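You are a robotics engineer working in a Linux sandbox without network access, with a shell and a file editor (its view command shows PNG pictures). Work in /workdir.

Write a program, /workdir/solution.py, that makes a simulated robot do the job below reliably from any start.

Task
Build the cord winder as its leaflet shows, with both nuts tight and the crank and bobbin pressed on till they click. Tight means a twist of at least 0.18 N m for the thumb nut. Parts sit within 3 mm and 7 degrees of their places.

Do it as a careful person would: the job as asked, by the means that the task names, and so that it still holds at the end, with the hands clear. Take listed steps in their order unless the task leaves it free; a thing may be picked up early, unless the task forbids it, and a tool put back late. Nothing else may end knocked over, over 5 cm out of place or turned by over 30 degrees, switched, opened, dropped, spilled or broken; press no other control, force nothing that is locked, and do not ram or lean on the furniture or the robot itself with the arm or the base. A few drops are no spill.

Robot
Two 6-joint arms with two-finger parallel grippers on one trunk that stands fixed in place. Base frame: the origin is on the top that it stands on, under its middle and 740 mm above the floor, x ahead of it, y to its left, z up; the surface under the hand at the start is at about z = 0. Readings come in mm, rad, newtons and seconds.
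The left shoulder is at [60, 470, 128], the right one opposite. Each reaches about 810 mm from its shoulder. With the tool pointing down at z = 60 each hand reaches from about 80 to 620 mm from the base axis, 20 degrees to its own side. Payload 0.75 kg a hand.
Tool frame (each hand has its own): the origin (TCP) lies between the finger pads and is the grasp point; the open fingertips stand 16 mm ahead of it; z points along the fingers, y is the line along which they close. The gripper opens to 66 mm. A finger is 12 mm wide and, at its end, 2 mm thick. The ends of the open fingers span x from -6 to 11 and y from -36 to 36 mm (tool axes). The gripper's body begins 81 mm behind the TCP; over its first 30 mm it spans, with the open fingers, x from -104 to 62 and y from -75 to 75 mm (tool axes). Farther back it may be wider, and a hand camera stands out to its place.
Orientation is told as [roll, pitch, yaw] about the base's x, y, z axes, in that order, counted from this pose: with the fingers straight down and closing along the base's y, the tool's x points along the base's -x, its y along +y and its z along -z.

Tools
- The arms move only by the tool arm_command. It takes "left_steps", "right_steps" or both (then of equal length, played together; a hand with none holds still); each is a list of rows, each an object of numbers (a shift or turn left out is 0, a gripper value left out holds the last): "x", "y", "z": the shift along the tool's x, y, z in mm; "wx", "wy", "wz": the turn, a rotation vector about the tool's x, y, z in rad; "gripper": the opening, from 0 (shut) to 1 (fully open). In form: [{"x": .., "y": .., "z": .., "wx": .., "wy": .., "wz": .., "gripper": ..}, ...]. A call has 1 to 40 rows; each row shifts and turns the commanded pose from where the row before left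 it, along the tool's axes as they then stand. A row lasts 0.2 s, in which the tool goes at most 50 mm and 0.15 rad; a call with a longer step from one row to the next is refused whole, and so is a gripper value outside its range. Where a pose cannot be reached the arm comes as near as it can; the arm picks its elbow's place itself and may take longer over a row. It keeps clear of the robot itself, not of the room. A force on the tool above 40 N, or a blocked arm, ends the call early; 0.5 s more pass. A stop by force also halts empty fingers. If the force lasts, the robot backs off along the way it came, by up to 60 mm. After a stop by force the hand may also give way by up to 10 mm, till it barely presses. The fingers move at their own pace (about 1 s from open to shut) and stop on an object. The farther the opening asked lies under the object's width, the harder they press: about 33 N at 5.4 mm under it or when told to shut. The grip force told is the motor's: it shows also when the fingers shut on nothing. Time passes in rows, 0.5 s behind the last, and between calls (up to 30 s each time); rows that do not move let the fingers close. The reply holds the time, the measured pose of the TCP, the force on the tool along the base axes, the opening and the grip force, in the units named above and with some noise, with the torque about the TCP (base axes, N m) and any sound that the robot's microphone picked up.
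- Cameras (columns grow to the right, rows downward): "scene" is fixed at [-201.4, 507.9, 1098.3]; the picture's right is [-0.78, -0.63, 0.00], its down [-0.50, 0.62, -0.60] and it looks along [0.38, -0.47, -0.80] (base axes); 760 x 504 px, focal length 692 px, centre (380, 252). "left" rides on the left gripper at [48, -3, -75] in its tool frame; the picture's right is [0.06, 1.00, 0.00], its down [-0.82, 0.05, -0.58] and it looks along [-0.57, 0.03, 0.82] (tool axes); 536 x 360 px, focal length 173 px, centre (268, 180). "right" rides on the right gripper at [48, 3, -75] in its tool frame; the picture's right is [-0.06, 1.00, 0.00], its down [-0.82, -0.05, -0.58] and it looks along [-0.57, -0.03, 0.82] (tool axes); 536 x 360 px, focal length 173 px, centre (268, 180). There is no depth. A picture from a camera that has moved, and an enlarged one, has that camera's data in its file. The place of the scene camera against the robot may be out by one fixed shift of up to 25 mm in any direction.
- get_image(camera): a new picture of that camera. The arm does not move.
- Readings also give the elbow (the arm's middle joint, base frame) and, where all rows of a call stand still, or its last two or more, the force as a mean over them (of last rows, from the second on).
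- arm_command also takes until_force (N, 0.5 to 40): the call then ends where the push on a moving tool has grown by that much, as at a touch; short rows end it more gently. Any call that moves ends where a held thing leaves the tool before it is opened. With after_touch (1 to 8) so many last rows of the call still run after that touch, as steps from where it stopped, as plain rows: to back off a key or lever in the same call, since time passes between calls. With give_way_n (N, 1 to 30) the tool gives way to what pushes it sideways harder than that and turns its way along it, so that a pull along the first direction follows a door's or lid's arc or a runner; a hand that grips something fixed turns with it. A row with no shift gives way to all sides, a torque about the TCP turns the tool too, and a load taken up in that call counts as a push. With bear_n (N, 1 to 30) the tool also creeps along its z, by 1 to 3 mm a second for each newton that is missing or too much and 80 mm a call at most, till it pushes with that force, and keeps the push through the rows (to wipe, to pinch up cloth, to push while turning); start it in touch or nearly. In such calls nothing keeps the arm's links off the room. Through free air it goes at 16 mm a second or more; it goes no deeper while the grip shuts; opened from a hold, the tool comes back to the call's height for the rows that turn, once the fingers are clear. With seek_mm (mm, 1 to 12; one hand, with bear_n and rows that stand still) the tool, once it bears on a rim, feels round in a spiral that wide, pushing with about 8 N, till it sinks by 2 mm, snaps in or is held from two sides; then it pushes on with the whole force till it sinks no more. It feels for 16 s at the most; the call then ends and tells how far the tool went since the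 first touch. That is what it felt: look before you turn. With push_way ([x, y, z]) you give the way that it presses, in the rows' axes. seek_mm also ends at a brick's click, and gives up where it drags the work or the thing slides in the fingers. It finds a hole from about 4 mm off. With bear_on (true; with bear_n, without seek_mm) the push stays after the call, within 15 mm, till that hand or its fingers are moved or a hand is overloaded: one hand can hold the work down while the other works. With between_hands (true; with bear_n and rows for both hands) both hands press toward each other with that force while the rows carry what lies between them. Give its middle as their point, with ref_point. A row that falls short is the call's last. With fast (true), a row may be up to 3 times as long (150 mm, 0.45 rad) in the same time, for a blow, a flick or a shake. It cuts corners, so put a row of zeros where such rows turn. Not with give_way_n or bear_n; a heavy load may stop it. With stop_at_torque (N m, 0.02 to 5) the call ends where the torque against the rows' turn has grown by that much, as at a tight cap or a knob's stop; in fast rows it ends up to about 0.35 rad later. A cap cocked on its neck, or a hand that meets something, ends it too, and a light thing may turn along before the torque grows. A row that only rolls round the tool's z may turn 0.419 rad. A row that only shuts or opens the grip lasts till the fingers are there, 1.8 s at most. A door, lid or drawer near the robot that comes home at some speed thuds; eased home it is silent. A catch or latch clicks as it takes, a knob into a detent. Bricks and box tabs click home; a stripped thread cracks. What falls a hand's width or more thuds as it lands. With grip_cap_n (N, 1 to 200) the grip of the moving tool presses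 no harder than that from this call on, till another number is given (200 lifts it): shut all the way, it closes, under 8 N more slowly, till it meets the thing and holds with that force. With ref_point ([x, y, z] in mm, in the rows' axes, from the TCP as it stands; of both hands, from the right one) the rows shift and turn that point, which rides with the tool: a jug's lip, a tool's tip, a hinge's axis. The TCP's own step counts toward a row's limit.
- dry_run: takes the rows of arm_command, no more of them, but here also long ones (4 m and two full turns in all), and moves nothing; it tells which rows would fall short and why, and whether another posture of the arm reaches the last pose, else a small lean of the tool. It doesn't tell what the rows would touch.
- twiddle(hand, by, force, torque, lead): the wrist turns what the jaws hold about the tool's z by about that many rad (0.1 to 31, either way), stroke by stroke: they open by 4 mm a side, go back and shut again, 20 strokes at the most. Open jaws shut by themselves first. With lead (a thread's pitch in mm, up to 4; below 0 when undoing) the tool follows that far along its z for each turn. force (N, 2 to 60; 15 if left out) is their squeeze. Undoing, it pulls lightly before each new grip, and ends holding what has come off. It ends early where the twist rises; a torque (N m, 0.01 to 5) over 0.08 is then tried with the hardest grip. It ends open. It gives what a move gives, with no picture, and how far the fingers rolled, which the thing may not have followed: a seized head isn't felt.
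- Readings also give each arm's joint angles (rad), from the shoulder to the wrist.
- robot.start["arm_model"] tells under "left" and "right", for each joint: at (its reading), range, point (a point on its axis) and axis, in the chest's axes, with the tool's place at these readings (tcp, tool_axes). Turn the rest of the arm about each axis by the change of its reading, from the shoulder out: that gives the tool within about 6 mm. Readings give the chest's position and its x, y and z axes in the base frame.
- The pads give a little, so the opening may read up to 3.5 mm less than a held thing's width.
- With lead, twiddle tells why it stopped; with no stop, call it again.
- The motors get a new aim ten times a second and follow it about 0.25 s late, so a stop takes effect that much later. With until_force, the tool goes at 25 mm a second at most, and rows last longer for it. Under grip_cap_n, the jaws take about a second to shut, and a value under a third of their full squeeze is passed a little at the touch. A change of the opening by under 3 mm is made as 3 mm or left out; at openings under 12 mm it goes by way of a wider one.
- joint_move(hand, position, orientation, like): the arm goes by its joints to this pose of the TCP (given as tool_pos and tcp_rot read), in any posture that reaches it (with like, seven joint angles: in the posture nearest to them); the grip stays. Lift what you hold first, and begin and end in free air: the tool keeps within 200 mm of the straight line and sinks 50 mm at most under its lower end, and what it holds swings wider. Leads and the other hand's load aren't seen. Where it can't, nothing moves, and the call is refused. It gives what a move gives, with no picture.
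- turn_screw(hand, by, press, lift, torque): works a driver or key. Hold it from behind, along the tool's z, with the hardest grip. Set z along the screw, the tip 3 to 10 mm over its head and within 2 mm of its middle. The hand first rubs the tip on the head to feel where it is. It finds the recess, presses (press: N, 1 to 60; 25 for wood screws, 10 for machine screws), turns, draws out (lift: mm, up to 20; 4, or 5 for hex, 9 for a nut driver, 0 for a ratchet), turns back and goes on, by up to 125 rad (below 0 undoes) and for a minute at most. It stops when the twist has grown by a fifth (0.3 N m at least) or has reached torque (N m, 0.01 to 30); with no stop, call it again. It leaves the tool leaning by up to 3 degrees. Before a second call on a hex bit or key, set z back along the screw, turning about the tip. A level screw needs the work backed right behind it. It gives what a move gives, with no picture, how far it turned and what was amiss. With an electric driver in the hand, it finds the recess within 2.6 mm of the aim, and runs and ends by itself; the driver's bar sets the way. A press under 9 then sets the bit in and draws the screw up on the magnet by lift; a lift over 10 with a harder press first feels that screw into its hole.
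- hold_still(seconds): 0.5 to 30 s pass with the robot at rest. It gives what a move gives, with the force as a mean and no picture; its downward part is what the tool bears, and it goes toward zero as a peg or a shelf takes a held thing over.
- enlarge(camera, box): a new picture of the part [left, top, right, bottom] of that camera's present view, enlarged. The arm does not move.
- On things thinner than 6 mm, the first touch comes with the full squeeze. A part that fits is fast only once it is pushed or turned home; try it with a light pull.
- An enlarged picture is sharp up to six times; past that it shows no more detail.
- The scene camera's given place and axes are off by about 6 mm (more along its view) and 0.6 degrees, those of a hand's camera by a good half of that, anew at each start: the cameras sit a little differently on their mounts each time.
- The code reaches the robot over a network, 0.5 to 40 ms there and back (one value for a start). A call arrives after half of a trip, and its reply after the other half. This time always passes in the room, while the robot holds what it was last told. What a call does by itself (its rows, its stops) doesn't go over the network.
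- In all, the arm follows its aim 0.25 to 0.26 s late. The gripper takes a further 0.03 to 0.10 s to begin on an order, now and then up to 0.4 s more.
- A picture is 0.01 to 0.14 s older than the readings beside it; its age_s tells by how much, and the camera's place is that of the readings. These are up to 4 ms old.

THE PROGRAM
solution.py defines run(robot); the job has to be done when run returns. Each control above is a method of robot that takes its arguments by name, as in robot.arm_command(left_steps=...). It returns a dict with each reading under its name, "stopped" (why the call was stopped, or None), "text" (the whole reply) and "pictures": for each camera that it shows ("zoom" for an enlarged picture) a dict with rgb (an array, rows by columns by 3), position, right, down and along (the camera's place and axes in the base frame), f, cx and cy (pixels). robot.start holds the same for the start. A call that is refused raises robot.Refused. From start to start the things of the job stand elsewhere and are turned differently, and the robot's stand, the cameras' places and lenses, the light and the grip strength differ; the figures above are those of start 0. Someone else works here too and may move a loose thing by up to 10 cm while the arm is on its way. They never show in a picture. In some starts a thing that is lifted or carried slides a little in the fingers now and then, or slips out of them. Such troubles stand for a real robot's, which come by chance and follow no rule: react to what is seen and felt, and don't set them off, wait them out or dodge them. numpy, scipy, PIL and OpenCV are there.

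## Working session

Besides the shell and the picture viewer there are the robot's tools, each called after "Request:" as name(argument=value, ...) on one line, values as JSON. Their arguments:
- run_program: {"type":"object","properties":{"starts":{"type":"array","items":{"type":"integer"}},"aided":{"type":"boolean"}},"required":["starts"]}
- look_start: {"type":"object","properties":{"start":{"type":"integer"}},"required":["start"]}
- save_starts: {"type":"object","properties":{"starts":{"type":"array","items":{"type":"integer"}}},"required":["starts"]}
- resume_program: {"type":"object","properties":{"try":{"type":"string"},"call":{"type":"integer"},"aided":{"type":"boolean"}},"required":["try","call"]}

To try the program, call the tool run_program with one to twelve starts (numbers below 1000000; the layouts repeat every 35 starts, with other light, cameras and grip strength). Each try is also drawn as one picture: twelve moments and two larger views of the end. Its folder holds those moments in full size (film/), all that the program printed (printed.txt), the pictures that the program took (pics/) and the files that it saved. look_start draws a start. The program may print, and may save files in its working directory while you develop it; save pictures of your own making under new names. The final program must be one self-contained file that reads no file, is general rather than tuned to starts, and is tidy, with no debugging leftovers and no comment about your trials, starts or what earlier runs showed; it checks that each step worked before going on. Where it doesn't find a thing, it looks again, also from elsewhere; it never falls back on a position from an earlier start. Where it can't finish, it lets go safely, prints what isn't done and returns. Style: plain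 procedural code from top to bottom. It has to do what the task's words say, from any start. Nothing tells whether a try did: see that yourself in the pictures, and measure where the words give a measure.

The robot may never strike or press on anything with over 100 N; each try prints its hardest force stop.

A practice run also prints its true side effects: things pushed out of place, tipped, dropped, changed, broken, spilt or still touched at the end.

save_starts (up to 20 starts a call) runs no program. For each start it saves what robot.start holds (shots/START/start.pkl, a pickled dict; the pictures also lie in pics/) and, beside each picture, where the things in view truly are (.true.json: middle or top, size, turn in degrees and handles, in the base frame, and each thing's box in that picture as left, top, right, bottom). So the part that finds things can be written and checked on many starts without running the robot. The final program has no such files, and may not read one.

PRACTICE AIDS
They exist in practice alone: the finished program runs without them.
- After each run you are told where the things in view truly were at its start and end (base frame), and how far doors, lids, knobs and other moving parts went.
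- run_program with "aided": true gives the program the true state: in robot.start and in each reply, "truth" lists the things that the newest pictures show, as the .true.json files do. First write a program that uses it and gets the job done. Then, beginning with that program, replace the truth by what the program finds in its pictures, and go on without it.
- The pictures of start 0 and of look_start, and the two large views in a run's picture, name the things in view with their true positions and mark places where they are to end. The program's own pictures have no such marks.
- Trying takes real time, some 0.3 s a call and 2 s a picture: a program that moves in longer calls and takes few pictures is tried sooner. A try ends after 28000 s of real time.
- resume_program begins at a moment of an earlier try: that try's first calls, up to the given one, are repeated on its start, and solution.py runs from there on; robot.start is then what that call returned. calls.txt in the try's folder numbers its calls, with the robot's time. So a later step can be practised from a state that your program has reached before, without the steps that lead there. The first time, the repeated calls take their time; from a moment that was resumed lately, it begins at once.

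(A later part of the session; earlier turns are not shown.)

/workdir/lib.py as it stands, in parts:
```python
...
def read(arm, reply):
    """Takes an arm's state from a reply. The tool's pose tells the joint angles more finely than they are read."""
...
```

```bash
cd /workdir && cp -r src src_v4 && cat src/20_models.py | sed -n 1,142p && cat src/60_planning.py
```

```text
# ---------------------------------------------------------------- models

DOWN = pose(ry=PI)
FINGER_TIP = 16.0


def finger(side):
    """The solids of one finger, shut, in the frame of the tool."""
    sections = ((-1.3, 8.7), (0, 1.57), FINGER_TIP), ((-19.2, 18.8), (4.65, 24.2), -35)
    wedge = [(x, side * y, z) for xs, ys, z in sections for x in xs for y in ys]
    root = [(x, side * y, z) for x, z in ((-19.5, -35), (19, -35), (26, -41), (29, -50), (27, -57), (20, -81),
                                          (-25, -81), (-27, -55)) for y in (4.7, 26)]
    return [solid(wedge, 'finger'), solid(root, 'finger'),
            block((-25, 29), sorted((side * 20, side * 62)), (-81, -46), 'finger')]


FINGERS = {side: finger(side) for side in (1, -1)}

BOARD_TOP = 20.0
# Each pin: x, y, radius and the height of its tip, in the frame of the board.
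PINS = dict(stud_a=(-118, 0, 2.95, 63), stud_b=(72, 0, 2.95, 63), large=(-63, 0, 2.93, 43), medium=(-5.4, 0, 2.93, 55),
            small=(31.2, 0, 2.93, 43), spool=(110, 34, 4.03, 66), guide=(110, -38, 2.98, 40))
SHAFTS = dict(large_shaft=(-63, 0, 4, 81), small_shaft=(31.2, 0, 4, 83))
SLAB = [block((-139.8, 139.8), (-61.86, 61.86), (2.2, BOARD_TOP), 'wood', 2.7)]
PALM = [block((-104, 64), (-75, 75), (-150, -81), 'finger'), block((25, 72), (-25, 25), (-110, -62), 'finger'),
        block((-55, 55), (-50, 50), (-240, -150), 'finger')]


def pin(x, y, radius, tip):
    return lathe([(radius, BOARD_TOP), (radius, tip - 2.7), (radius - 0.75, tip)], 'steel', x, y, 20)


def rims(height, *radii, x=0.0, y=0.0):
    """Level circles that show as edges but hide nothing."""
    return [drum(radius, height - 0.02, height, 'glass', x=x, y=y) for radius in radii]


BOARD = SLAB + [pin(*measures) for measures in PINS.values()]
SMALL_HOLES, LARGE_HOLES = (-95, 17.6, 95), (-40, 54.2)
COVER_HOLES = [rim for x in SMALL_HOLES + LARGE_HOLES for height in (0, 6)
               for rim in rims(height, 3.5 + 3 * (x in LARGE_HOLES), x=x)]


def gear(teeth, flank, paint):
    """A toothed wheel with its hub; flank holds (radius, half width) pairs of a tooth, from its root out."""
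    tooth = np.array([(r, side * w, z) for r, w in flank for side in (1, -1) for z in (0, 8)])
    return ([solid(moved(pose(rz=2 * PI * k / teeth), tooth), paint) for k in range(teeth)]
            + [drum(flank[0][0] + 1, 0, 8, paint), drum(9, 7, 17, paint, 0.5)])


def shaft(shoulder, tip):
    """A gear's stepped steel shaft."""
    return [lathe([(6, 16), (6, shoulder - 0.5), (5.5, shoulder)], 'steel', sides=24),
            lathe([(4, shoulder - 1), (4, tip - 1.7), (3.1, tip)], 'steel', sides=24)]


EYE = [solid([((5 + np.cos(b)) * np.cos(a), np.sin(b), 49.1 + (5 + np.cos(b)) * np.sin(a))
              for a in np.linspace(k, k + 1, 3) * PI / 6 for b in np.arange(8) * PI / 4], 'steel') for k in range(12)]

# Each kind of part, standing on its own origin with its bore along z:
#   paints: the colours that it is found by;  period: the turn about z after which it looks the same, 0 if round;
#   width, hold, bite: where the fingers close on it, and how far their tips reach past that height;
#   rolls: the turns about x at which it can also lie;  lying: the width, and x and z of the point to take it by then;
#   teeter: a tilt from which it surely drops back on its foot.
KINDS = dict(
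    bush=dict(solids=[drum(9.03, 0, 8, 'flank', 0.5), drum(8.52, 7.9, 8, 'white'), drum(3.97, 8, 8.02, 'hole')]
              + rims(0.02, 3.97),
              paints=['white'], period=0, width=18, hold=4.8, bite=3.5, teeter=0.4, rolls=[90], lying=(18, 0, 4)),
    pillar=dict(solids=[drum(8, 0, 26, 'black', 0.45)] + rims(26, 4.03, 7.55) + rims(0.02, 4.03, 7.55),
                paints=['black'], period=0, width=16, hold=19, bite=7, teeter=0.17, rolls=[90], lying=(16, 0, 17)),
    large=dict(solids=gear(24, [(31.5, 2.87), (34.5, 2.34), (36.5, 1.85), (38.72, 0.78)], 'purple') + shaft(41.2, 53),
               paints=['purple'], period=2 * PI / 24, width=18, hold=13.5, bite=3.8, teeter=0.7,
               rolls=[128], lying=(12, 0, 28)),
    medium=dict(solids=gear(14, [(16.4, 2.13), (19.9, 2.21), (21.7, 1.79), (23.7, 0.8)], 'yellow')
                + rims(17, 3.97, 8.5) + rims(0.02, 3.97),
                paints=['yellow'], period=2 * PI / 14, width=18, hold=13.5, bite=3.8, teeter=0.8,
                rolls=[180, 90, 148], lying=(46, 0, 4)),
    small=dict(solids=gear(10, [(10.4, 2.02), (14.06, 2.12), (15.8, 1.62), (17.7, 0.8)], 'teal') + shaft(26, 55),
               paints=['teal'], period=2 * PI / 10, width=18, hold=13.5, bite=3.8, teeter=0.25,
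               rolls=[106], lying=(8, 0, 37)),
    cover=dict(solids=[block((-109, 109), (-20, 20), (0, 6), 'glass')] + COVER_HOLES,
               paints=[], period=2 * PI, width=40, hold=3, bite=7, teeter=0, rolls=[], lying=None),
    nut=dict(solids=[drum(12.85, 3.6, 13, 'brass', 0.6), drum(8, 0, 4.5, 'brass')]
             + rims(13, 4.03) + rims(0.02, 4.03, 7.6),
             paints=['brass'], period=0, width=26, hold=8.5, bite=4.5, teeter=0.3, rolls=[180, 90], lying=(26, 0, 8.5)),
    bobbin=dict(solids=[drum(19, 0, 3, 'blue', 0.5), drum(19, 27, 30, 'blue', 0.5), drum(9, 1, 29, 'blue')]
                + rims(30, 4.92, 18.5) + rims(0.02, 4.92, 18.5),
                paints=['blue'], period=0, width=38, hold=28.5, bite=8, teeter=0.35, rolls=[90], lying=(38, 0, 28.5)),
    crank=dict(solids=[drum(11, 0, 13.6, 'red', 0.5), block((5, 47), (-6.85, 6.85), (0, 8.2), 'red', 1.2),
                       lathe([(2.7, 7.3), (8.05, 19.1), (8.5, 30.4), (6.2, 35.8)], 'pale', 38.1)],
               paints=['red', 'pale'], period=2 * PI, width=22, hold=7, bite=5, teeter=0.3,
               rolls=[90, -90], lying=(16.5, 38.1, 25)),
    guide=dict(solids=[lathe([(8.4, 0), (9, 0.6), (9, 30.1), (4, 36)], 'green'), drum(1, 35, 44, 'steel')] + EYE,
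               paints=['green'], period=PI, width=18, hold=22, bite=7, teeter=0.12, rolls=[90], lying=(18, 0, 22)),
    spool=dict(solids=[drum(21, 0, 3.9, 'pale', 0.4), drum(21, 46.1, 50, 'pale', 0.4), drum(19, 3.9, 46.1, 'pink')]
               + rims(50, 5.15) + rims(0.02, 5.15),
               paints=['pale', 'pink'], period=0, width=42, hold=48, bite=9, teeter=0.3, rolls=[90], lying=(38, 0, 30)))
GEARS = ('large', 'medium', 'small')
# These look the same from both ends.
REVERSIBLE = ('bush', 'pillar', 'bobbin', 'spool')


def build_step(name, kind, onto, height, yaw=None):
    """A part's seat in the frame of the board, its pin, and the heights between which its bores meet their pins."""
    step = dict(name=name, kind=kind, keyed=yaw is not None)
    if kind == 'cover':
        return dict(step, seat=pose(-23, 0, height), pin=None, entry=69.2, last=63, bores=[(-95, 0, 0), (95, 0, 0)])
    x, y, _, tip = measures = {**PINS, **SHAFTS}[onto]
    return dict(step, seat=pose(x, y, height, rz=yaw or 0), pin=measures, entry=tip, last=tip, bores=[(0, 0, 0)])


STEPS = [build_step(*row) for row in (
    ('bush for the large gear', 'bush', 'large', 20), ('bush for the medium gear', 'bush', 'medium', 20),
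    ('bush for the small gear', 'bush', 'small', 20),
    ('large gear', 'large', 'large', 28), ('medium gear', 'medium', 'medium', 28), ('small gear', 'small', 'small', 28),
    ('first pillar', 'pillar', 'stud_a', 20), ('second pillar', 'pillar', 'stud_b', 20),
    ('cover', 'cover', None, 46, 0),
    ('first thumb nut', 'nut', 'stud_a', 52), ('second thumb nut', 'nut', 'stud_b', 52),
    ('bobbin', 'bobbin', 'small_shaft', 55), ('crank', 'crank', 'large_shaft', 69.6, 0),
    ('cord guide', 'guide', 'guide', 20, PI / 2), ('cord spool', 'spool', 'spool', 20))]


def thing(part, within=np.eye(4)):
    """A part's solids and pose. A part is a dict with its kind and its pose in the base, the tool or the board."""
    return KINDS[part['kind']]['solids'], within @ part['pose']


def tallness(name):
    return corners(KINDS[name]['solids'])[:, 2].max()


def end_for_end(part):
    """The pose that a reversible part has if its other end counts as the top."""
    return part['pose'] @ pose(z=tallness(part['kind']), rx=PI)


def middle(part):
    """The middle of a part's box, in the base frame."""
    points = corners(KINDS[part['kind']]['solids'])
    return moved(part['pose'], (points.min(0) + points.max(0)) / 2)


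# ---------------------------------------------------------------- choosing how to take a part

# Where along the tool's x a part is held, and how much wider than it the fingers open.
PAD_X = 2.0
SPARE = 15.0
TIP_CORNERS = np.array([(x, 0, FINGER_TIP) for x in (-5, 9)], float)
SLAB_TOP = np.array([(x, y, BOARD_TOP - 4) for x in np.linspace(-140, 140, 41) for y in np.linspace(-62, 62, 19)])
# These are screwed or pressed on, for which the hand has to point straight down.
FASTENED = ('nut', 'bobbin', 'crank')


def obstacles(job, part):
    """Points on all the low things that a hand has to stay clear of, but for this part."""
    things = [(BOARD[1:], job['board'])] + assembled(job)
    things += [thing(other) for other in job['loose'] if other is not part]
    litter = job['clutter'][charted(job['room'], job['clutter']) > 0]
    if part is not None:
        litter = litter[clearance(np.c_[litter, np.full(len(litter), middle(part)[2])], [thing(part)]) > 9]
    points = np.vstack([moved(job['board'], SLAB_TOP), np.c_[litter, np.full(len(litter), 14.0)]]
                       + [moved(frame, corners(solids)) for solids, frame in things]
                       + [moved(frame, corners(solids) * (share, share, 1))
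                          for solids, frame in assembled(job) for share in (0.5, 0.7)])
    return points[np.unique((points / 4).round(), axis=0, return_index=True)[1]]


def hindrance(job, arm, tool, width, points, care=1.0):
    """How bad a pose is for taking hold or letting go: 0 where there is plenty of room, infinite out of reach.

    care tells how much the room round the fingers matters.
    """
    above = raised(tool, 25)
    q = reachable(arm, tool) if stretch(arm, above) < 580 and elbow_room(arm, above) > 17 else None
    if q is None:
        return np.inf
    near = points[norm(points - moved(tool, (0, 0, -80)), axis=1) < 200]
    fingers = clearance(near, fingers_at(tool, width + SPARE)).min(initial=99)
    palm = clearance(near, [(PALM, tool)]).min(initial=99)
    joints = np.minimum(q - arm['range'][:, 0], arm['range'][:, 1] - q).min()
    shortfalls = np.array([care * (9 - fingers) / 3.5, (15 - palm) / 6, (20 - headroom(job, arm, tool)) / 14,
                           (stretch(arm, above) - 540) / 25, (0.45 - joints) / 0.14, (abs(q[3]) - 0.5) / 0.6])
    return (np.maximum(shortfalls, 0) ** 2).sum()


def standing(part):
    return tilt(part['pose']) < 0.5 or part['kind'] == 'cover'


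def holds(part):
    """The holds that a part offers.

    Each is a width, a point in the part's frame, the fingertips' reach past that, and the hand's yaws and leans.
    """
    name, frame = part['kind'], part['pose']
    kind, all_round, steep = KINDS[name], np.arange(24) * PI / 12, (0, 0.3, 0.45, 0.6, 0.75, 0.87)
    if standing(part):
        places = [(0, (0, PI) if kind['period'] > PI else all_round)]
        # Off its middle, the cover is taken so that its longer end lies in the camera's view.
        places += [(x, [PI * (x > 0)]) for x in (-80, -60, -40, -20, 20, 40, 60, 80) if name == 'cover']
        return [(kind['width'], (x, 0, kind['hold']), kind['bite'], yaws, (0, 0.2, 0.35, 0.5)) for x, yaws in places]
    width, x, z = kind['lying']
    if tilt(frame) > PI - 0.15:
        return [(width, (x, 0, tallness(name) - z if name in REVERSIBLE else z), 6, all_round, steep)]
    along = np.arctan2(frame[1, 2], frame[0, 2]) + np.array([0, PI])
    by_its_ends = (tallness(name), (0, 0, tallness(name) / 2), 6, along + PI / 2, steep[:3])
    return [(width, (x, 0, z), 6, along, steep)] + [by_its_ends] * (kind['period'] == 0)


def grasps(job, part):
    """The ways to take a part: the tool's lean about the closing line, the width of the grip and the tool's pose."""
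    frame, upright = part['pose'], standing(part)
    shape = moved(frame, corners(KINDS[part['kind']]['solids']))
    slope = (frame if tilt(frame) > 0.08 else level(frame))[:3, :3] if upright else np.eye(3)
    for width, spot, bite, yaws, leans in holds(part):
        point = moved(frame, spot)
        over_board = point[2] > BOARD_TOP and clearance(point[None], [(SLAB, job['board'])])[0] < width / 2 + SPARE
        floor = max(BOARD_TOP * over_board, (shape[:, 2].min() + 0.2) * (not upright)) + 0.8
        tips = np.vstack([TIP_CORNERS + (0, side * width / 2, 0) for side in (1, -1)])
        for lean in sorted({side * lean for lean in leans for side in (1, -1)}):
            for yaw in yaws:
                tool = pose(rz=yaw) @ DOWN @ pose(ry=lean)
                tool = tool @ pose(x=-PAD_X * (part['kind'] != 'nut'), z=bite - FINGER_TIP)
                tool = raised(tool, upright * max(0, -bite - 0.5 - moved(tool, tips)[:, 2].min()))
                tool = placed(slope, point) @ tool
                tool = raised(tool, max(0, floor - moved(tool, tips)[:, 2].min()))
                if upright or flat(frame) or clearance(shape, fingers_at(tool, width + 4)).min() > 0:
                    yield lean, width, tool


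def poor_hold(part, tool):
    """The cost of holding the cover toward one end, or with fingertips that barely get down its edges."""
    tips = moved(inv(part['pose']) @ tool, TIP_CORNERS)
    return (max(0, abs(tips[:, 0].mean()) - 10) / 12 + 8 * max(0, tips[:, 2].min() - 1.5)) * (part['kind'] == 'cover')


def meshing(job, name):
    """The turn on the board at which a gear's teeth fall between those of the gear before it."""
    before = job['built'][-1]
    own, other = KINDS[name]['period'], KINDS[before['kind']]['period']
    return PI + own / 2 - heading(before['pose']) * own / other


def seats(job, step):
    """All the poses on the board in which a part counts as rightly placed."""
    period = KINDS[step['kind']]['period']
    if step['kind'] in GEARS[1:]:
        yaws = meshing(job, step['kind']) + np.arange(0, 2 * PI - 0.01, period)
    else:
        yaws = np.arange(0, 2 * PI - 0.01, period if step['keyed'] else PI / 12)
    return [step['seat'] @ pose(rz=yaw) for yaw in yaws]


def best_seat(job, arm, step, held, width, points):
    """The cost and pose of the seat that suits a part as it is held."""
    options = []
    for seat in seats(job, step):
        tool = job['board'] @ seat @ inv(held)
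        over = raised(tool, step['entry'] - seat[2, 3] + 8)
        options.append((hindrance(job, arm, tool, width, points) + max(0, stretch(arm, over) - 555) / 8
                        + (np.inf if stretch(arm, over) > 580 else 0), seat))
    return min(options, key=lambda option: option[0])


def free_spots(job, arm, step, radius, points):
    """Bare places on the table with their costs, least where the arm that can reach the part's seat takes it easily."""
    seat = raised(job['board'] @ step['seat'], 60) @ DOWN
    taker = min(job['arms'].values(), key=lambda other: stretch(other, seat))
    spots = GRID[::6, ::6].reshape(-1, 2)
    own, reach = (norm(spots - other['shoulder'][:2], axis=1) for other in (arm, taker))
    free, room = cKDTree(points[:, :2]).query(spots)[0] - radius, charted(job['room'], spots)
    costs = (np.clip((35 - free) / 12, 0, 9) ** 2 + np.clip((135 - room) / 30, 0, 9) ** 2
             + np.clip(abs(reach - 400) / 20 - 6, 0, 5) + np.clip(abs(own - 400) / 50 - 2, 0, 9))
    usable = np.flatnonzero((free > 14) & (room > 70) & (own < 650) & (spots[:, 0] > 90))
    return [(costs[index], spots[index]) for index in usable[np.argsort(costs[usable])][:40]]


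def cramping(job, frame, points):
    """How bad a place is for laying the long cover down."""
    free = (abs(moved(inv(frame), points)[:, :2]) - (109, 20)).max(1).min()
    free = min(free, charted(job['room'], moved(frame, KINDS['cover']['solids'][0]['points'])).min())
    return np.inf if free < 8 else max(0, (35 - free) / 12) ** 2


def righting(job, part, points):
    """The cost of taking up a lying part with the hand leaning toward its top, so that it can be stood up."""
    return min([hindrance(job, arm, tool, width, points) for lean, width, tool in grasps(job, part)
                if abs(lean) == 0.6 and tool[:3, 2] @ part['pose'][:3, 2] < -0.2
                for arm in job['arms'].values()], default=50)


def best_spot(job, arm, step, part, held, width, points, limit):
    """The cost and tool pose for setting a part down: upright if that can be, else on its side."""
    kind = KINDS[step['kind']]
    upright = np.arctan2(held[0, 2], -held[2, 2]) if abs(held[1, 2]) < 0.7 else PI / 2
    shape = moved(held, corners(kind['solids']))
    sideways = 6 if tilt(part['pose']) > 2.4 else 13 + 30 * part.get('moves', 0)
    best = limit, None
    for extra, left in (0, 0), (1, kind['teeter']), (sideways, PI / 2):
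        lean = upright - np.sign(upright) * left
        if extra > best[0] or abs(lean) > 0.88 or left > 0 and abs(upright) < 0.6:
            continue
        body = moved(DOWN @ pose(ry=lean), shape)
        centre = (body.min(0) + body.max(0)) / 2
        height = max(0.3 - body[:, 2].min(), 0.5 - moved(DOWN @ pose(ry=lean), TIP_CORNERS)[:, 2].min())
        for cost, spot in free_spots(job, arm, step, min(norm(body[:, :2] - centre[:2], axis=1).max(), 60), points):
            for yaw in np.arange(12) * PI / 6:
                tool = pose(*spot, height, rz=yaw) @ pose(-centre[0], -centre[1]) @ DOWN @ pose(ry=lean)
                total = extra + cost + 2 * abs(lean)
                if total < best[0] and step['kind'] == 'cover':
                    total += cramping(job, tool @ held, points)
                if total < best[0]:
                    total += hindrance(job, arm, tool, width, points)
                if total < best[0] and left > 1:
                    total += righting(job, dict(part, pose=tool @ held), points)
                if total < best[0]:
                    best = total, tool
    return best


def failures(job, arm, tool):
    """How often a grip like this one has come to nothing."""
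    return sum(hand == arm['hand'] and norm(gap(tool, other) / (30, 30, 30, 0.6, 0.6, 0.6)) < 1
               for hand, other in job['failed'])


def plan(job, part, step):
    """The cost of taking a part, with the arm and the tool's pose for it and whether it can go straight to its seat."""
    points, upright = obstacles(job, part), standing(part)
    care, aversion = (1, 6) if upright else (2, 2)
    picks = [(hindrance(job, arm, tool, width, points, care) + aversion * abs(lean) + poor_hold(part, tool)
              + 10 * failures(job, arm, tool), arm, lean, width, tool)
             for lean, width, tool in grasps(job, part) for arm in job['arms'].values()]
    best, tried = (200, None), set()
    for cost, arm, lean, width, tool in sorted(picks, key=lambda pick: pick[0]):
        if cost >= best[0]:
            break
        held = inv(tool) @ part['pose']
        way = arm['hand'], lean, width, np.sign(held[0, 2].round(1)) * (not upright)
        if upright and (step['keyed'] or way not in tried) and (lean == 0 or step['kind'] not in FASTENED):
            total = cost + best_seat(job, arm, step, held, width, points)[0]
            if total < best[0]:
                best = total, (arm, tool, True)
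        detour = 5 + 6 * part.get('moves', 0) * upright + 100 * (step['kind'] == 'cover')
        if way not in tried and cost + detour < best[0]:
            total, down = best_spot(job, arm, step, part, held, width, points, best[0] - cost - detour)
            if down is not None:
                best = cost + detour + total, (arm, tool, False)
        tried.add(way)
    return best
```

```bash
cd /workdir && cat src/40_pictures.py; cat t57.py
```

```text
# ---------------------------------------------------------------- pictures

WIDTH, HEIGHT = 536, 360
# The boxes that together show what a hand camera sees past its fingers.
WIDE = [(0, 0, 268, 180), (268, 0, 536, 180), (134, 0, 402, 180), (134, 120, 402, 300)]
# The grid of all top views.
CELL = 3.0
GRID = np.dstack(np.meshgrid(np.arange(0, 720, CELL), np.arange(-660, 450, CELL)))


def snap(arm, boxes):
    """Enlarged pictures of these parts of the hand camera's view, taken at rest."""
    read(arm, arm['robot'].hold_still(seconds=0.5))
    tiles = []
    for box in boxes:
        picture = arm['robot'].enlarge(camera=arm['hand'], box=[float(edge) for edge in box])['pictures']['zoom']
        tiles.append(posed(dict(rgb=picture['rgb'], f=picture['f'], centre=np.array([picture['cx'], picture['cy']]),
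                                q=arm['q'], opening=arm['opening'], hand=arm['hand']), arm))
    return tiles


def posed(tile, arm):
    """Adds to a picture where the tool, the camera and the fingers truly were."""
    tile['tool'] = true_chain(arm, tile['q'])[0]
    tile['camera'] = tile['tool'] @ arm['mount']
    tile['fingers'] = fingers_at(tile['tool'], tile['opening'])
    return tile


def fingers_at(tool, opening):
    return [(FINGERS[side], tool @ pose(y=side * opening / 2)) for side in (1, -1)]


def pixels(tile, points):
    """Where points of the base frame lie in a picture."""
    local = moved(inv(tile['camera']), points)
    return local[..., :2] / np.maximum(local[..., 2:], 1.0) * tile['f'] + tile['centre']


def on_level(tile, spots, height):
    """Where the rays through some pixels meet a level plane."""
    spots = np.atleast_2d(spots)
    rays = np.c_[(spots - tile['centre']) / tile['f'], np.ones(len(spots))] @ tile['camera'][:3, :3].T
    eye = tile['camera'][:3, 3]
    return eye + rays * ((height - eye[2]) / np.minimum(rays[:, 2], -0.02))[:, None]


def box_around(arm, points, margin):
    """The part of the camera's view that shows these points of the base frame as large as it can."""
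    view = dict(camera=tool_pose(arm) @ arm['mount'], f=arm['f'], centre=np.array([WIDTH, HEIGHT]) / 2)
    spots = np.clip(pixels(view, points), 0, [WIDTH, HEIGHT])
    low, high = spots.min(0) - margin, spots.max(0) + margin
    size = np.array([WIDTH, HEIGHT]) * np.clip(((high - low) / [WIDTH, HEIGHT]).max(), 1 / 6, 0.75)
    corner = np.clip((low + high - size) / 2, 0, [WIDTH, HEIGHT] - size)
    return (*corner, *(corner + size))


def sample(image, spots, border=cv2.BORDER_CONSTANT):
    return cv2.remap(image, (spots - 0.5).astype(np.float32), None, cv2.INTER_LINEAR, borderMode=border)


def stencil(tile, things, paints=None):
    """The pixels that some (solids, pose) things cover; with paints, those where one of these colours is in front."""
    mask = np.zeros(tile['rgb'].shape[:2], np.uint8)
    eye = tile['camera'][:3, 3]
    pieces = [(norm(moved(frame, piece['middle']) - eye), piece, frame) for solids, frame in things for piece in solids]
    for _, piece, frame in sorted(pieces, key=lambda entry: -entry[0]):
        spots = np.clip(pixels(tile, moved(frame, piece['points'])) - 0.5, -20000, 20000)
        wanted = paints is None or piece['paint'] in paints
        if wanted or piece['paint'] != 'glass':
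            cv2.fillConvexPoly(mask, cv2.convexHull((spots * 16).astype(np.int32)), int(wanted), shift=4)
    return mask


def grown(mask, by):
    return cv2.dilate(mask, cv2.getStructuringElement(cv2.MORPH_ELLIPSE, (2 * by + 1, 2 * by + 1)))


# Hue and its tolerance in degrees, and the least and most saturation, all against the grey of the table.
PAINTS = dict(wood=(-43, 19, 0.2, 0.9), pale=(-55, 16, 0.25, 0.95), brass=(-74, 19, 0.3, 1.7), yellow=(-83, 11, 0.7, 9),
              red=(-5, 17, 0.5, 9), pink=(23, 15, 0.35, 9), purple=(59, 16, 0.35, 9), blue=(129, 18, 0.35, 9),
              teal=(180, 18, 0.3, 9), green=(-138, 18, 0.3, 9))


def tinted(tile):
    """Adds each pixel's colour and brightness against the table, and whether the fingers hide it."""
    if 'light' not in tile:
        logs = np.log(cv2.GaussianBlur(tile['rgb'].astype(np.float32), (0, 0), 0.8) + 4)
        colour, light = logs[..., [0, 2]] - logs[..., [1]], logs.mean(2)
        hidden = grown(stencil(tile, tile['fingers']), int(tile['f'] / 45)) > 0
        grey = np.array([0, -0.04])
        for limit in (0.2, 0.1, 0.06):
            plain = ((norm(colour[::4, ::4] - grey, axis=2) < limit) & (light[::4, ::4] > 4.1) & ~hidden[::4, ::4])
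            if plain.mean() > 0.02:
                grey = np.median(colour[::4, ::4][plain], axis=0)
        colour = (colour - grey).astype(np.float32)
        level = np.median(light[::4, ::4][plain]) if plain.any() else 5.0
        table = (np.where(plain, light[::4, ::4], level) * 40).astype(np.uint8)
        table = cv2.resize(cv2.medianBlur(table, 2 * int(tile['f'] / 28) + 1), (WIDTH, HEIGHT)) / np.float32(40)
        tile.update(colour=colour, strength=norm(colour, axis=2), light=light - table, hidden=hidden,
                    hue=np.degrees(np.arctan2(colour[..., 1], colour[..., 0])))
    return tile


def painted(tile, paint):
    """The pixels that have a part's colour."""
    tinted(tile)
    if paint == 'white':
        mask = (tile['light'] > 0.2) & (tile['strength'] < 0.22)
    elif paint == 'black':
        mask = (tile['light'] < -0.75) & (tile['strength'] < 0.25)
    else:
        hue, tolerance, least, most = PAINTS[paint]
        strength = tile['strength']
        mask = (abs(wrapped(tile['hue'] - hue, 360)) < tolerance) & (strength > least) & (strength < most)
    if paint == 'brass':
        # Bright metal mirrors the lamps: what is burnt out counts too, where it borders on brass.
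        _, labels = cv2.connectedComponents(grown(np.uint8(tile['rgb'][..., :2].min(2) > 240), 1))
        mask |= np.isin(labels, labels[(grown(np.uint8(mask), 3) > 0) & (labels > 0)])
    return (mask & ~tile['hidden']).astype(np.uint8)


def contour(piece, eye, spacing):
    """Points along a convex solid's outline as seen from the eye, and the outward normals there."""
    planes = piece['planes']
    ahead = -planes[np.argmax(planes[:, :3] @ eye + planes[:, 3]), :3]
    across = np.cross(ahead, np.eye(3)[np.argmin(abs(ahead))])
    rays = piece['points'] - eye
    spots = np.c_[rays @ across, rays @ np.cross(ahead, across)] / (rays @ ahead)[:, None]
    ring = cv2.convexHull((1000 * (spots - spots.mean(0))).astype(np.float32), returnPoints=False).ravel()
    sides = piece['points'][np.roll(ring, -1)] - piece['points'][ring]
    normals = np.cross(rays[ring], sides)
    lengths = norm(normals, axis=1) / norm(rays[ring], axis=1) + 1e-9
    ends = np.r_[0, np.cumsum(lengths)]
    stations = np.arange(spacing / 2, ends[-1], spacing)
    side = np.searchsorted(ends, stations) - 1
    points = piece['points'][ring[side]] + ((stations - ends[side]) / lengths[side])[:, None] * sides[side]
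    normals = normals[side] / (norm(normals[side], axis=1)[:, None] + 1e-12)
    return points, normals * np.sign(((points - piece['middle']) * normals).sum(1))[:, None]


def crossing(piece, eye, rays, margin):
    """How far along each ray it enters and leaves a solid that is grown by the margin."""
    rate = rays @ piece['planes'][:, :3].T
    along = (margin - piece['planes'][:, :3] @ eye - piece['planes'][:, 3]) / np.where(abs(rate) < 1e-9, 1e-9, rate)
    return np.where(rate < 0, along, -np.inf).max(1), np.where(rate >= 0, along, np.inf).min(1)


def outline(solids, frame, camera, screens, spacing):
    """The visible outline of a model: points, normals and the index of the solid, in the model's own frame."""
    contours = [contour(piece, moved(inv(frame), camera[:3, 3]), spacing) for piece in solids]
    points, normals = (np.vstack(column) for column in zip(*contours))
    owner = np.concatenate([np.full(len(ring), index) for index, (ring, _) in enumerate(contours)])
    paints = np.array([piece['paint'] for piece in solids])[owner]
    seen = np.ones(len(points), bool)
    for number, (pieces, where) in enumerate([(solids, frame)] + screens):
        margin = 1.2 if number else 0.15
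        eye = moved(inv(where), camera[:3, 3])
        rays = moved(inv(where) @ frame, points) - eye
        directions = rays / norm(rays, axis=1)[:, None]
        for index, piece in enumerate(pieces):
            offset = piece['middle'] - eye
            near = seen & (offset @ offset - (directions @ offset) ** 2 < (piece['size'] + 2 * margin) ** 2)
            if number == 0:
                near &= owner != index
            if near.any() and piece['paint'] != 'glass':
                enter, leave = crossing(piece, eye, rays[near], margin)
                seen[near] = ~((enter < leave) & (leave > 0) & ((enter < 0.996) | (paints[near] == piece['paint'])))
    return points[seen], normals[seen], owner[seen]


def edges(tile, spots, normals, shrink):
    """Offsets and strengths of the edges that cross short lines through the spots, in pixels of a shrunk picture."""
    if ('soft', shrink) not in tile:
        tile['soft', shrink] = cv2.GaussianBlur(np.sqrt(tile['rgb'].astype(np.float32) + 8), (0, 0), 0.7 * shrink)
    offsets = np.arange(-10.0, 11.0)
    lines = spots[:, None] + normals[:, None] * offsets[:, None] * shrink
    aside = (normals @ [[0, 1], [-1, 0]])[:, None] * 1.5 * shrink
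    values = sum(sample(tile['soft', shrink], lines + k * aside, cv2.BORDER_REPLICATE) for k in (-1, 0, 1)) / 3
    change = (values[:, 2:] - values[:, :-2]) / 2
    grey = change.mean(2, keepdims=True)
    slope = np.sqrt(grey[..., 0] ** 2 + 4 * ((change - grey) ** 2).sum(2))
    before, here, after = slope[:, :-2], slope[:, 1:-1], slope[:, 2:]
    peak = (here > before) & (here >= after) & (here > 0.05)
    where = offsets[2:-2] + peak * 0.5 * (before - after) / np.minimum(before - 2 * here + after, -1e-6)
    return where, peak * here ** 2 / (here ** 2 + 0.15 ** 2) * np.sqrt(here / (slope.max(1, keepdims=True) + 1e-6))


def matches(points, normals, owner, frame, tile, reach):
    """For the outline points that a picture shows: the lines along which they were sought, and the edges found."""
    view = inv(tile['camera']) @ frame
    local = moved(view, points)
    spots = local[:, :2] / np.maximum(local[:, 2:], 1.0) * tile['f'] + tile['centre']
    shown = np.flatnonzero((local[:, 2] > 10) & (spots > 3).all(1) & (spots < [WIDTH - 3, HEIGHT - 3]).all(1))
    if len(shown) == 0:
        return None
    across = (normals[shown] @ view[:3, :3].T)[:, :2]
    across /= norm(across, axis=1)[:, None] + 1e-12
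    span = reach * tile['f'] / np.median(local[shown, 2])
    shrink = int(np.ceil(span / 9))
    where, strength = edges(tile, spots[shown], across, shrink)
    return dict(tile=tile, points=points[shown], owner=owner[shown], across=across, f=tile['f'] / shrink,
                span=span / shrink, where=where, strength=strength,
                start=((spots[shown] - tile['centre']) * across).sum(1) / shrink)


def pull(match, frame, sharpness):
    """How the edges pull on the outline: Jacobian, residual and weight of each point, and the scale of the residual."""
    view, points = inv(match['tile']['camera']) @ frame, match['points']
    local = moved(view, points)
    slant = (local[:, :2] * match['across']).sum(1) / local[:, 2]
    offset = slant * match['f'] - match['start']
    width = max(match['span'] / sharpness, 0.8)
    votes = match['strength'] * np.exp(-0.5 * ((match['where'] - offset[:, None]) / width) ** 2)
    total = votes.sum(1)
    gradient = np.c_[match['across'], -slant] * (match['f'] / local[:, 2:]) @ view[:3, :3]
    residual = (votes * match['where']).sum(1) / (total + 1e-9) - offset
    return np.c_[gradient, np.cross(points, gradient)], residual, total / (total + 0.15), 3 * width


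def fit(solids, guess, tiles, screens, spread, reaches, spacing=1.0, about=None):
    """Moves a model till its outline lies on the edges in some pictures.

    spread tells how far the guess may be off along and about the axes of the pose about (else the model's
    own), and reaches how far edges are sought in each round. Returns the pose, how well an edge bears
    out each point of the outline, and the solid that each point belongs to.
    """
    link = np.eye(4) if about is None else inv(about) @ guess
    link = np.block([[link[:3, :3], np.cross(link[:3, 3], link[:3, :3], axisb=0).T], [np.zeros((3, 3)), link[:3, :3]]])
    frame, stiffness = guess, (link.T / np.array(spread, float) ** 2) @ link
    for reach in reaches:
        places = {tile['camera'].tobytes(): tile for tile in tiles}
        outlines = {key: outline(solids, frame, tile['camera'], screens + tile['fingers'], spacing)
                    for key, tile in places.items()}
        found = [matches(*outlines[tile['camera'].tobytes()], frame, tile, reach) for tile in tiles]
        found = [match for match in found if match]
        if not found:
            return guess, np.zeros(0), np.zeros(0, int)
        for sharpness in (2, 2.5, 3.2, 4, 5):
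            system, push, weights = stiffness, -stiffness @ numbers(inv(guess) @ frame), []
            for match in found:
                jacobian, residual, weight, scale = pull(match, frame, sharpness)
                system = system + (jacobian.T * weight) @ jacobian / scale ** 2
                push = push + jacobian.T @ (weight * residual) / scale ** 2
                weights.append(weight)
            frame = frame @ pose(*np.linalg.solve(system, push))
    return frame, np.concatenate(weights), np.concatenate([match['owner'] for match in found])


def top_view(tiles, evidence, height):
    """The mean evidence of some pictures on a level grid, and how many of them see each cell."""
    points = np.dstack([GRID, np.full(GRID.shape[:2], height)])
    total, count = np.zeros((2,) + GRID.shape[:2], np.float32)
    for tile in tiles:
        spots = pixels(tile, points)
        seen = sample(np.float32(~tinted(tile)['hidden']), spots) * (moved(inv(tile['camera']), points)[..., 2] > 30)
        seen *= np.minimum(1, 300 / norm(points - tile['camera'][:3, 3], axis=2)) ** 4
        total += seen * sample(np.float32(evidence(tile)), spots)
        count += seen
    return total / (count + 0.02), count


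def rectangle(image, length, width, rim, turns):
    """The pose and contrast of the rectangle in a top view that stands out most from its rim."""
    best, middle = (-np.inf, None), np.array(image.shape[::-1]) // 2
    side = int(norm(image.shape))
    inner, outer = (tuple(2 * round((size + extra) / CELL / 2) + 1 for size in (length, width))
                    for extra in (0, 2 * rim))
    for angle in turns:
        back = np.c_[turn([0, 0, angle])[:2, :2], middle - turn([0, 0, angle])[:2, :2] @ [side // 2, side // 2]]
        turned = cv2.warpAffine(image, back, (side, side), flags=cv2.INTER_LINEAR | cv2.WARP_INVERSE_MAP)
        inside, around = (cv2.boxFilter(turned, -1, size, normalize=False) for size in (inner, outer))
        contrast = inside / np.prod(inner) - (around - inside) / (np.prod(outer) - np.prod(inner))
        _, score, _, spot = cv2.minMaxLoc(contrast)
        if score > best[0]:
            best = score, pose(*(GRID[0, 0] + back @ [*spot, 1] * CELL), rz=angle)
    return best[1], best[0]


def clutter(tile):
    """The pixels that show anything but bare table."""
    light = tinted(tile)['light']
    steps = cv2.morphologyEx(light, cv2.MORPH_GRADIENT, np.ones((3, 3), np.uint8)) > 0.16
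    return (tile['strength'] > 0.17) | (light < -0.75) | (light > 0.2) | steps


def glassy(tile, work):
    """How much each pixel has of the cover's faint blue tint, which turns the wood of the work grey."""
    blue = np.clip((tinted(tile)['colour'] @ [-0.93, 0.37] - 0.02) / 0.1, 0, 1) * (tile['strength'] < 0.35)
    wood = (grown(1 - stencil(tile, work, ['wood']), 3) == 0) & ~tile['hidden']
    if wood.any():
        blue[wood] = tile['strength'][wood] < 0.4 * np.percentile(tile['strength'][wood], 80)
    return blue
from off import *
import lib, sys
class R: pass
def first(n):
    r=R(); r.start=pickle.load(open('shots/%s/start.pkl'%n,'rb'))
    job=dict(arms={h:make_arm(r,h,[]) for h in ('left','right')},top=66.0,built=[],surveys=0)
    chart_room(job,np.zeros(GRID.shape[:2],bool)); arm=job['arms']['left']
    def fol(arm,path,*a):
        P=np.array([true_chain(arm,q)[0][:3,3] for q in path]); print(n,'len',len(path),'max x %.0f'%P[:,0].max(),'min elbow %.2f'%path[:,2].min(),'max wrist %.2f'%path[:,4].max(), 'room %.0f'%min(headroom(job,arm,true_chain(arm,q)[0]) for q in path))
        if len(sys.argv)==2: print(np.c_[P,path][::4].round(2))
    lib.follow=fol
    old=lib.route
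    def rt(arm,stops,bend):
        p=old(arm,stops,bend)
        if len(sys.argv)==2: print('route',len(stops),bend,None if p is None else '%.0f'%min(headroom(job,arm,true_chain(arm,q)[0]) for q in p))
        return p
    lib.route=rt
    print('stretch %.0f'%stretch(arm,tool_pose(arm)),end=' ')
    park(job,arm); lib.route=old
for n in sys.argv[1:]: first(n)
```

```bash
cd /workdir && ls runs | tail -30 && python3 - <<'E'
import glob,re
for f in sorted(glob.glob('runs/0[34]*_start*/log.txt')):
    L=open(f).read().split('\n'); name=''
    for i,l in enumerate(L):
        if ' choose ' in l: name=l.split('choose ')[1].split('[')[0]
        m=re.search(r'pin sup ([\d.]+)',l)
        if m and float(m.group(1))<0.4 and 'cover' not in name:
            nxt=[x for x in L[i+1:i+12] if 'entered' in x or 'pin sup' in x or '!!' in x][:1]
            prev=[x for x in L[max(0,i-4):i] if ' base ' in x][-1:]
            print(f[5:-8],name,l[:40],'|',nxt and nxt[0][:60],'|',prev and prev[0][-22:])
E
```

```text
042_start36
042_start37
042_start38
042_start39
042_start40
042_start41
042_start42
042_start50
042_start52
042_start53
042_start54
043_start1
043_start12
043_start16
043_start2
043_start4
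043_start7
044_start1
044_start12
044_start16
044_start2
044_start4
044_start7
045_start4
046_start7
047_start20
047_start21
047_start22
047_start23
047_start24
030_start3 large gear  332/457   pin sup 0.00 d [-0.0 -0.0 0.0  | 342/468   entered large left off [0.8 0.0] tilt 0.1 | 0.50 d [-0.3 -0.1 0.1]
030_start5 large gear  297/408   pin sup 0.00 d [0.0 0.0 0.0 0. | 308/420   entered large left off [0.6 0.1] tilt 0.2 | /0.69 d [0.3 -0.5 0.0]
033_start5 large gear  344/486   pin sup 0.00 d [0.0 0.0 0.0 0. | 357/505   entered large left off [0.3 -0.5] tilt 0.5 | 0.67 d [0.2 -0.0 -0.2]
033_start6 crank  1291/1766   pin sup 0.13 d [-0.2 0.3 -0. | 1306/1786   pin sup 0.11 d [-0.2 -0.6 -0.0 0.0 -0.0 0.0] | []
033_start6 crank  1306/1786   pin sup 0.11 d [-0.2 -0.6 -0 | 1321/1806   pin sup 0.12 d [-0.5 0.1 -0.0 -0.0 -0.0 -0.0] | []
033_start6 crank  1321/1806   pin sup 0.12 d [-0.5 0.1 -0. | 1336/1826   pin sup 0.08 d [-0.4 -0.4 -0.0 0.0 -0.0 0.0] | []
033_start6 crank  1336/1826   pin sup 0.08 d [-0.4 -0.4 -0 | 1351/1846   pin sup 0.14 d [-0.2 -0.3 -0.0 0.0 -0.0 0.0] | []
033_start6 crank  1351/1846   pin sup 0.14 d [-0.2 -0.3 -0 | 1368/1872   pin sup 0.11 d [-0.3 -0.1 0.0 0.0 -0.0 0.0] | []
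033_start6 crank  1368/1872   pin sup 0.11 d [-0.3 -0.1 0. | 1384/1895   pin sup 0.13 d [-0.2 -0.3 0.0 0.0 0.0 0.0] | []
033_start6 crank  1384/1895   pin sup 0.13 d [-0.2 -0.3 0. | 1402/1921   pin sup 0.11 d [-0.3 -0.3 -0.0 0.0 -0.0 0.0] | []
033_start6 crank  1402/1921   pin sup 0.11 d [-0.3 -0.3 -0 | 1410/1932 !! enter the crank does not go onto its pin | []
033_start7 crank  1092/1439   pin sup 0.00 d [0.0 0.0 0.0  | 1106/1458   entered crank left off [-0.2 0.7] tilt 0.6 | /0.46 d [0.0 -0.1 0.2]
034_start13 cord spool  1378/1884   pin sup 0.00 d [-0.0 0.0 0.0 | 1392/1906   entered spool right off [1.2 -0.4] tilt 0.8 | /0.36 d [0.2 -0.0 0.1]
035_start10 first thumb nut  735/1010   pin sup 0.37 d [-0.2 0.2 -0.0 | 748/1030   entered nut right off [0.3 -0.4] tilt 0.6 | 0.67 d [0.3 -0.4 -0.0]
035_start11 crank  1308/1748   pin sup 0.00 d [-0.0 -0.0 0. | 1321/1767   entered crank right off [-0.4 0.1] tilt 0.4 | 0.51 d [0.3 -0.1 -0.0]
035_start12 bobbin  1183/1554   pin sup 0.04 d [1.1 -0.5 -0. | 1205/1578   pin sup 0.59 d [-0.8 -0.2 0.0 0.0 -0.0 -0.0] | .00 d [15.5 -0.7 -0.4]
035_start12 crank  1365/1840   pin sup 0.00 d [0.0 -0.0 0.0 | 1376/1853   entered crank right off [-0.0 0.7] tilt 0.7 | 0.38 d [-0.1 -0.1 0.1]
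035_start14 bobbin  1031/1313   pin sup 0.08 d [-1.1 1.4 0.0 | 1051/1333   pin sup 0.60 d [0.7 0.0 0.0 -0.0 0.0 0.0] | 01 d [-15.4 -0.4 -0.5]
036_start17 crank  2608/3968   pin sup 0.00 d [0.0 0.0 0.0  | 2622/3988   entered crank right off [-0.1 0.5] tilt 0.5 | 0.46 d [-0.1 -0.3 0.1]
036_start19 bobbin  2397/3266   pin sup 0.11 d [-0.5 -1.8 -0 | 2418/3290   pin sup 0.58 d [0.7 0.3 0.0 0.0 0.0 0.0] | .00 d [-16.6 0.1 -0.0]
036_start2 large gear  478/710   pin sup 0.00 d [0.0 -0.0 0.0 0 | 493/734   entered large left off [0.0 -0.1] tilt 0.5 | /0.55 d [-0.1 1.3 0.0]
036_start3 large gear  503/720   pin sup 0.00 d [0.0 -0.0 0.0 0 | 519/746   entered large left off [0.6 -0.4] tilt 0.5 | 0.58 d [-0.6 -1.0 0.1]
036_start4 crank  2313/3488   pin sup 0.00 d [0.0 0.0 0.0  | 2325/3504   entered crank left off [-0.8 0.6] tilt 0.5 | /0.41 d [-0.3 0.0 0.1]
042_start37 bush for the small gear  257/465   pin sup 0.00 d [-0.0 0.0 0.0 0 | 271/485   entered bush right off [0.4 0.4] tilt 0.5 | 0.74 d [-1.4 0.2 -0.0]
042_start42 cord spool  1331/2104   pin sup 0.00 d [-0.0 -0.0 0. | 1342/2120   entered spool right off [0.4 -0.2] tilt 0.8 | .48 d [-0.1 -0.4 -0.1]
047_start20 bobbin  1071/1397   pin sup 0.00 d [-0.0 -0.0 -0 | 1084/1415   entered bobbin right off [0.2 0.3] tilt 0.5 | .00 d [-31.9 -0.0 0.0]
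047_start24 crank  1168/1528   pin sup 0.00 d [0.0 -0.0 0.0 | 1181/1547   entered crank right off [0.5 0.4] tilt 0.9 | 2/0.46 d [0.3 0.2 0.1]
```

```bash
cd /workdir && python3 - <<'E'
import glob,re
for f in sorted(glob.glob('runs/0[34]*_start*/log.txt')):
    for l in open(f):
        m=re.search(r' base (True|False) (.*) d \[(.*)\]',l)
        if m:
            d=[float(x) for x in m.group(3).split()]
            if (d[0]**2+d[1]**2)**.5>7:
                fits=[tuple(map(float,x.split('/'))) for x in m.group(2).split()][-19:]
                best=max(fits,key=lambda r:r[0]+r[1]/2)
                print(f[5:-8],l.split()[0],'first',fits[0],'best',best,'n',len(fits),d)
E
```

```text
035_start12 1179/1551 first (0.83, 0.0) best (0.83, 0.22) n 19 [15.5, -0.7, -0.4]
035_start12 1201/1576 first (0.83, 0.0) best (0.83, 0.4) n 19 [-14.1, 0.1, -0.0]
035_start14 1027/1310 first (0.83, 0.0) best (0.83, 0.18) n 19 [-15.4, -0.4, -0.5]
035_start14 1047/1330 first (0.84, 0.0) best (0.84, 0.6) n 19 [14.0, 0.5, -0.0]
036_start19 2393/3262 first (0.84, 0.0) best (0.84, 0.18) n 19 [-16.6, 0.1, -0.0]
036_start19 2414/3287 first (0.84, 0.0) best (0.84, 0.51) n 19 [15.6, 0.2, -0.0]
044_start1 1902/2793 first (0.74, 0.6) best (0.74, 0.6) n 19 [-8.6, 0.0, -0.9]
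044_start2 1172/1682 first (0.63, 0.31) best (0.72, 0.57) n 19 [-13.4, -1.3, -1.6]
044_start7 1633/2224 first (0.78, 0.61) best (0.78, 0.62) n 19 [-7.1, 0.5, -0.7]
047_start20 1067/1394 first (0.83, 0.0) best (0.83, 0.18) n 19 [-31.9, -0.0, 0.0]
047_start20 1114/1447 first (0.77, 0.2) best (0.84, 0.59) n 19 [31.9, -0.3, -0.0]
047_start21 1216/1662 first (0.22, 0.35) best (0.84, 0.47) n 19 [11.7, -6.0, 2.0]
```

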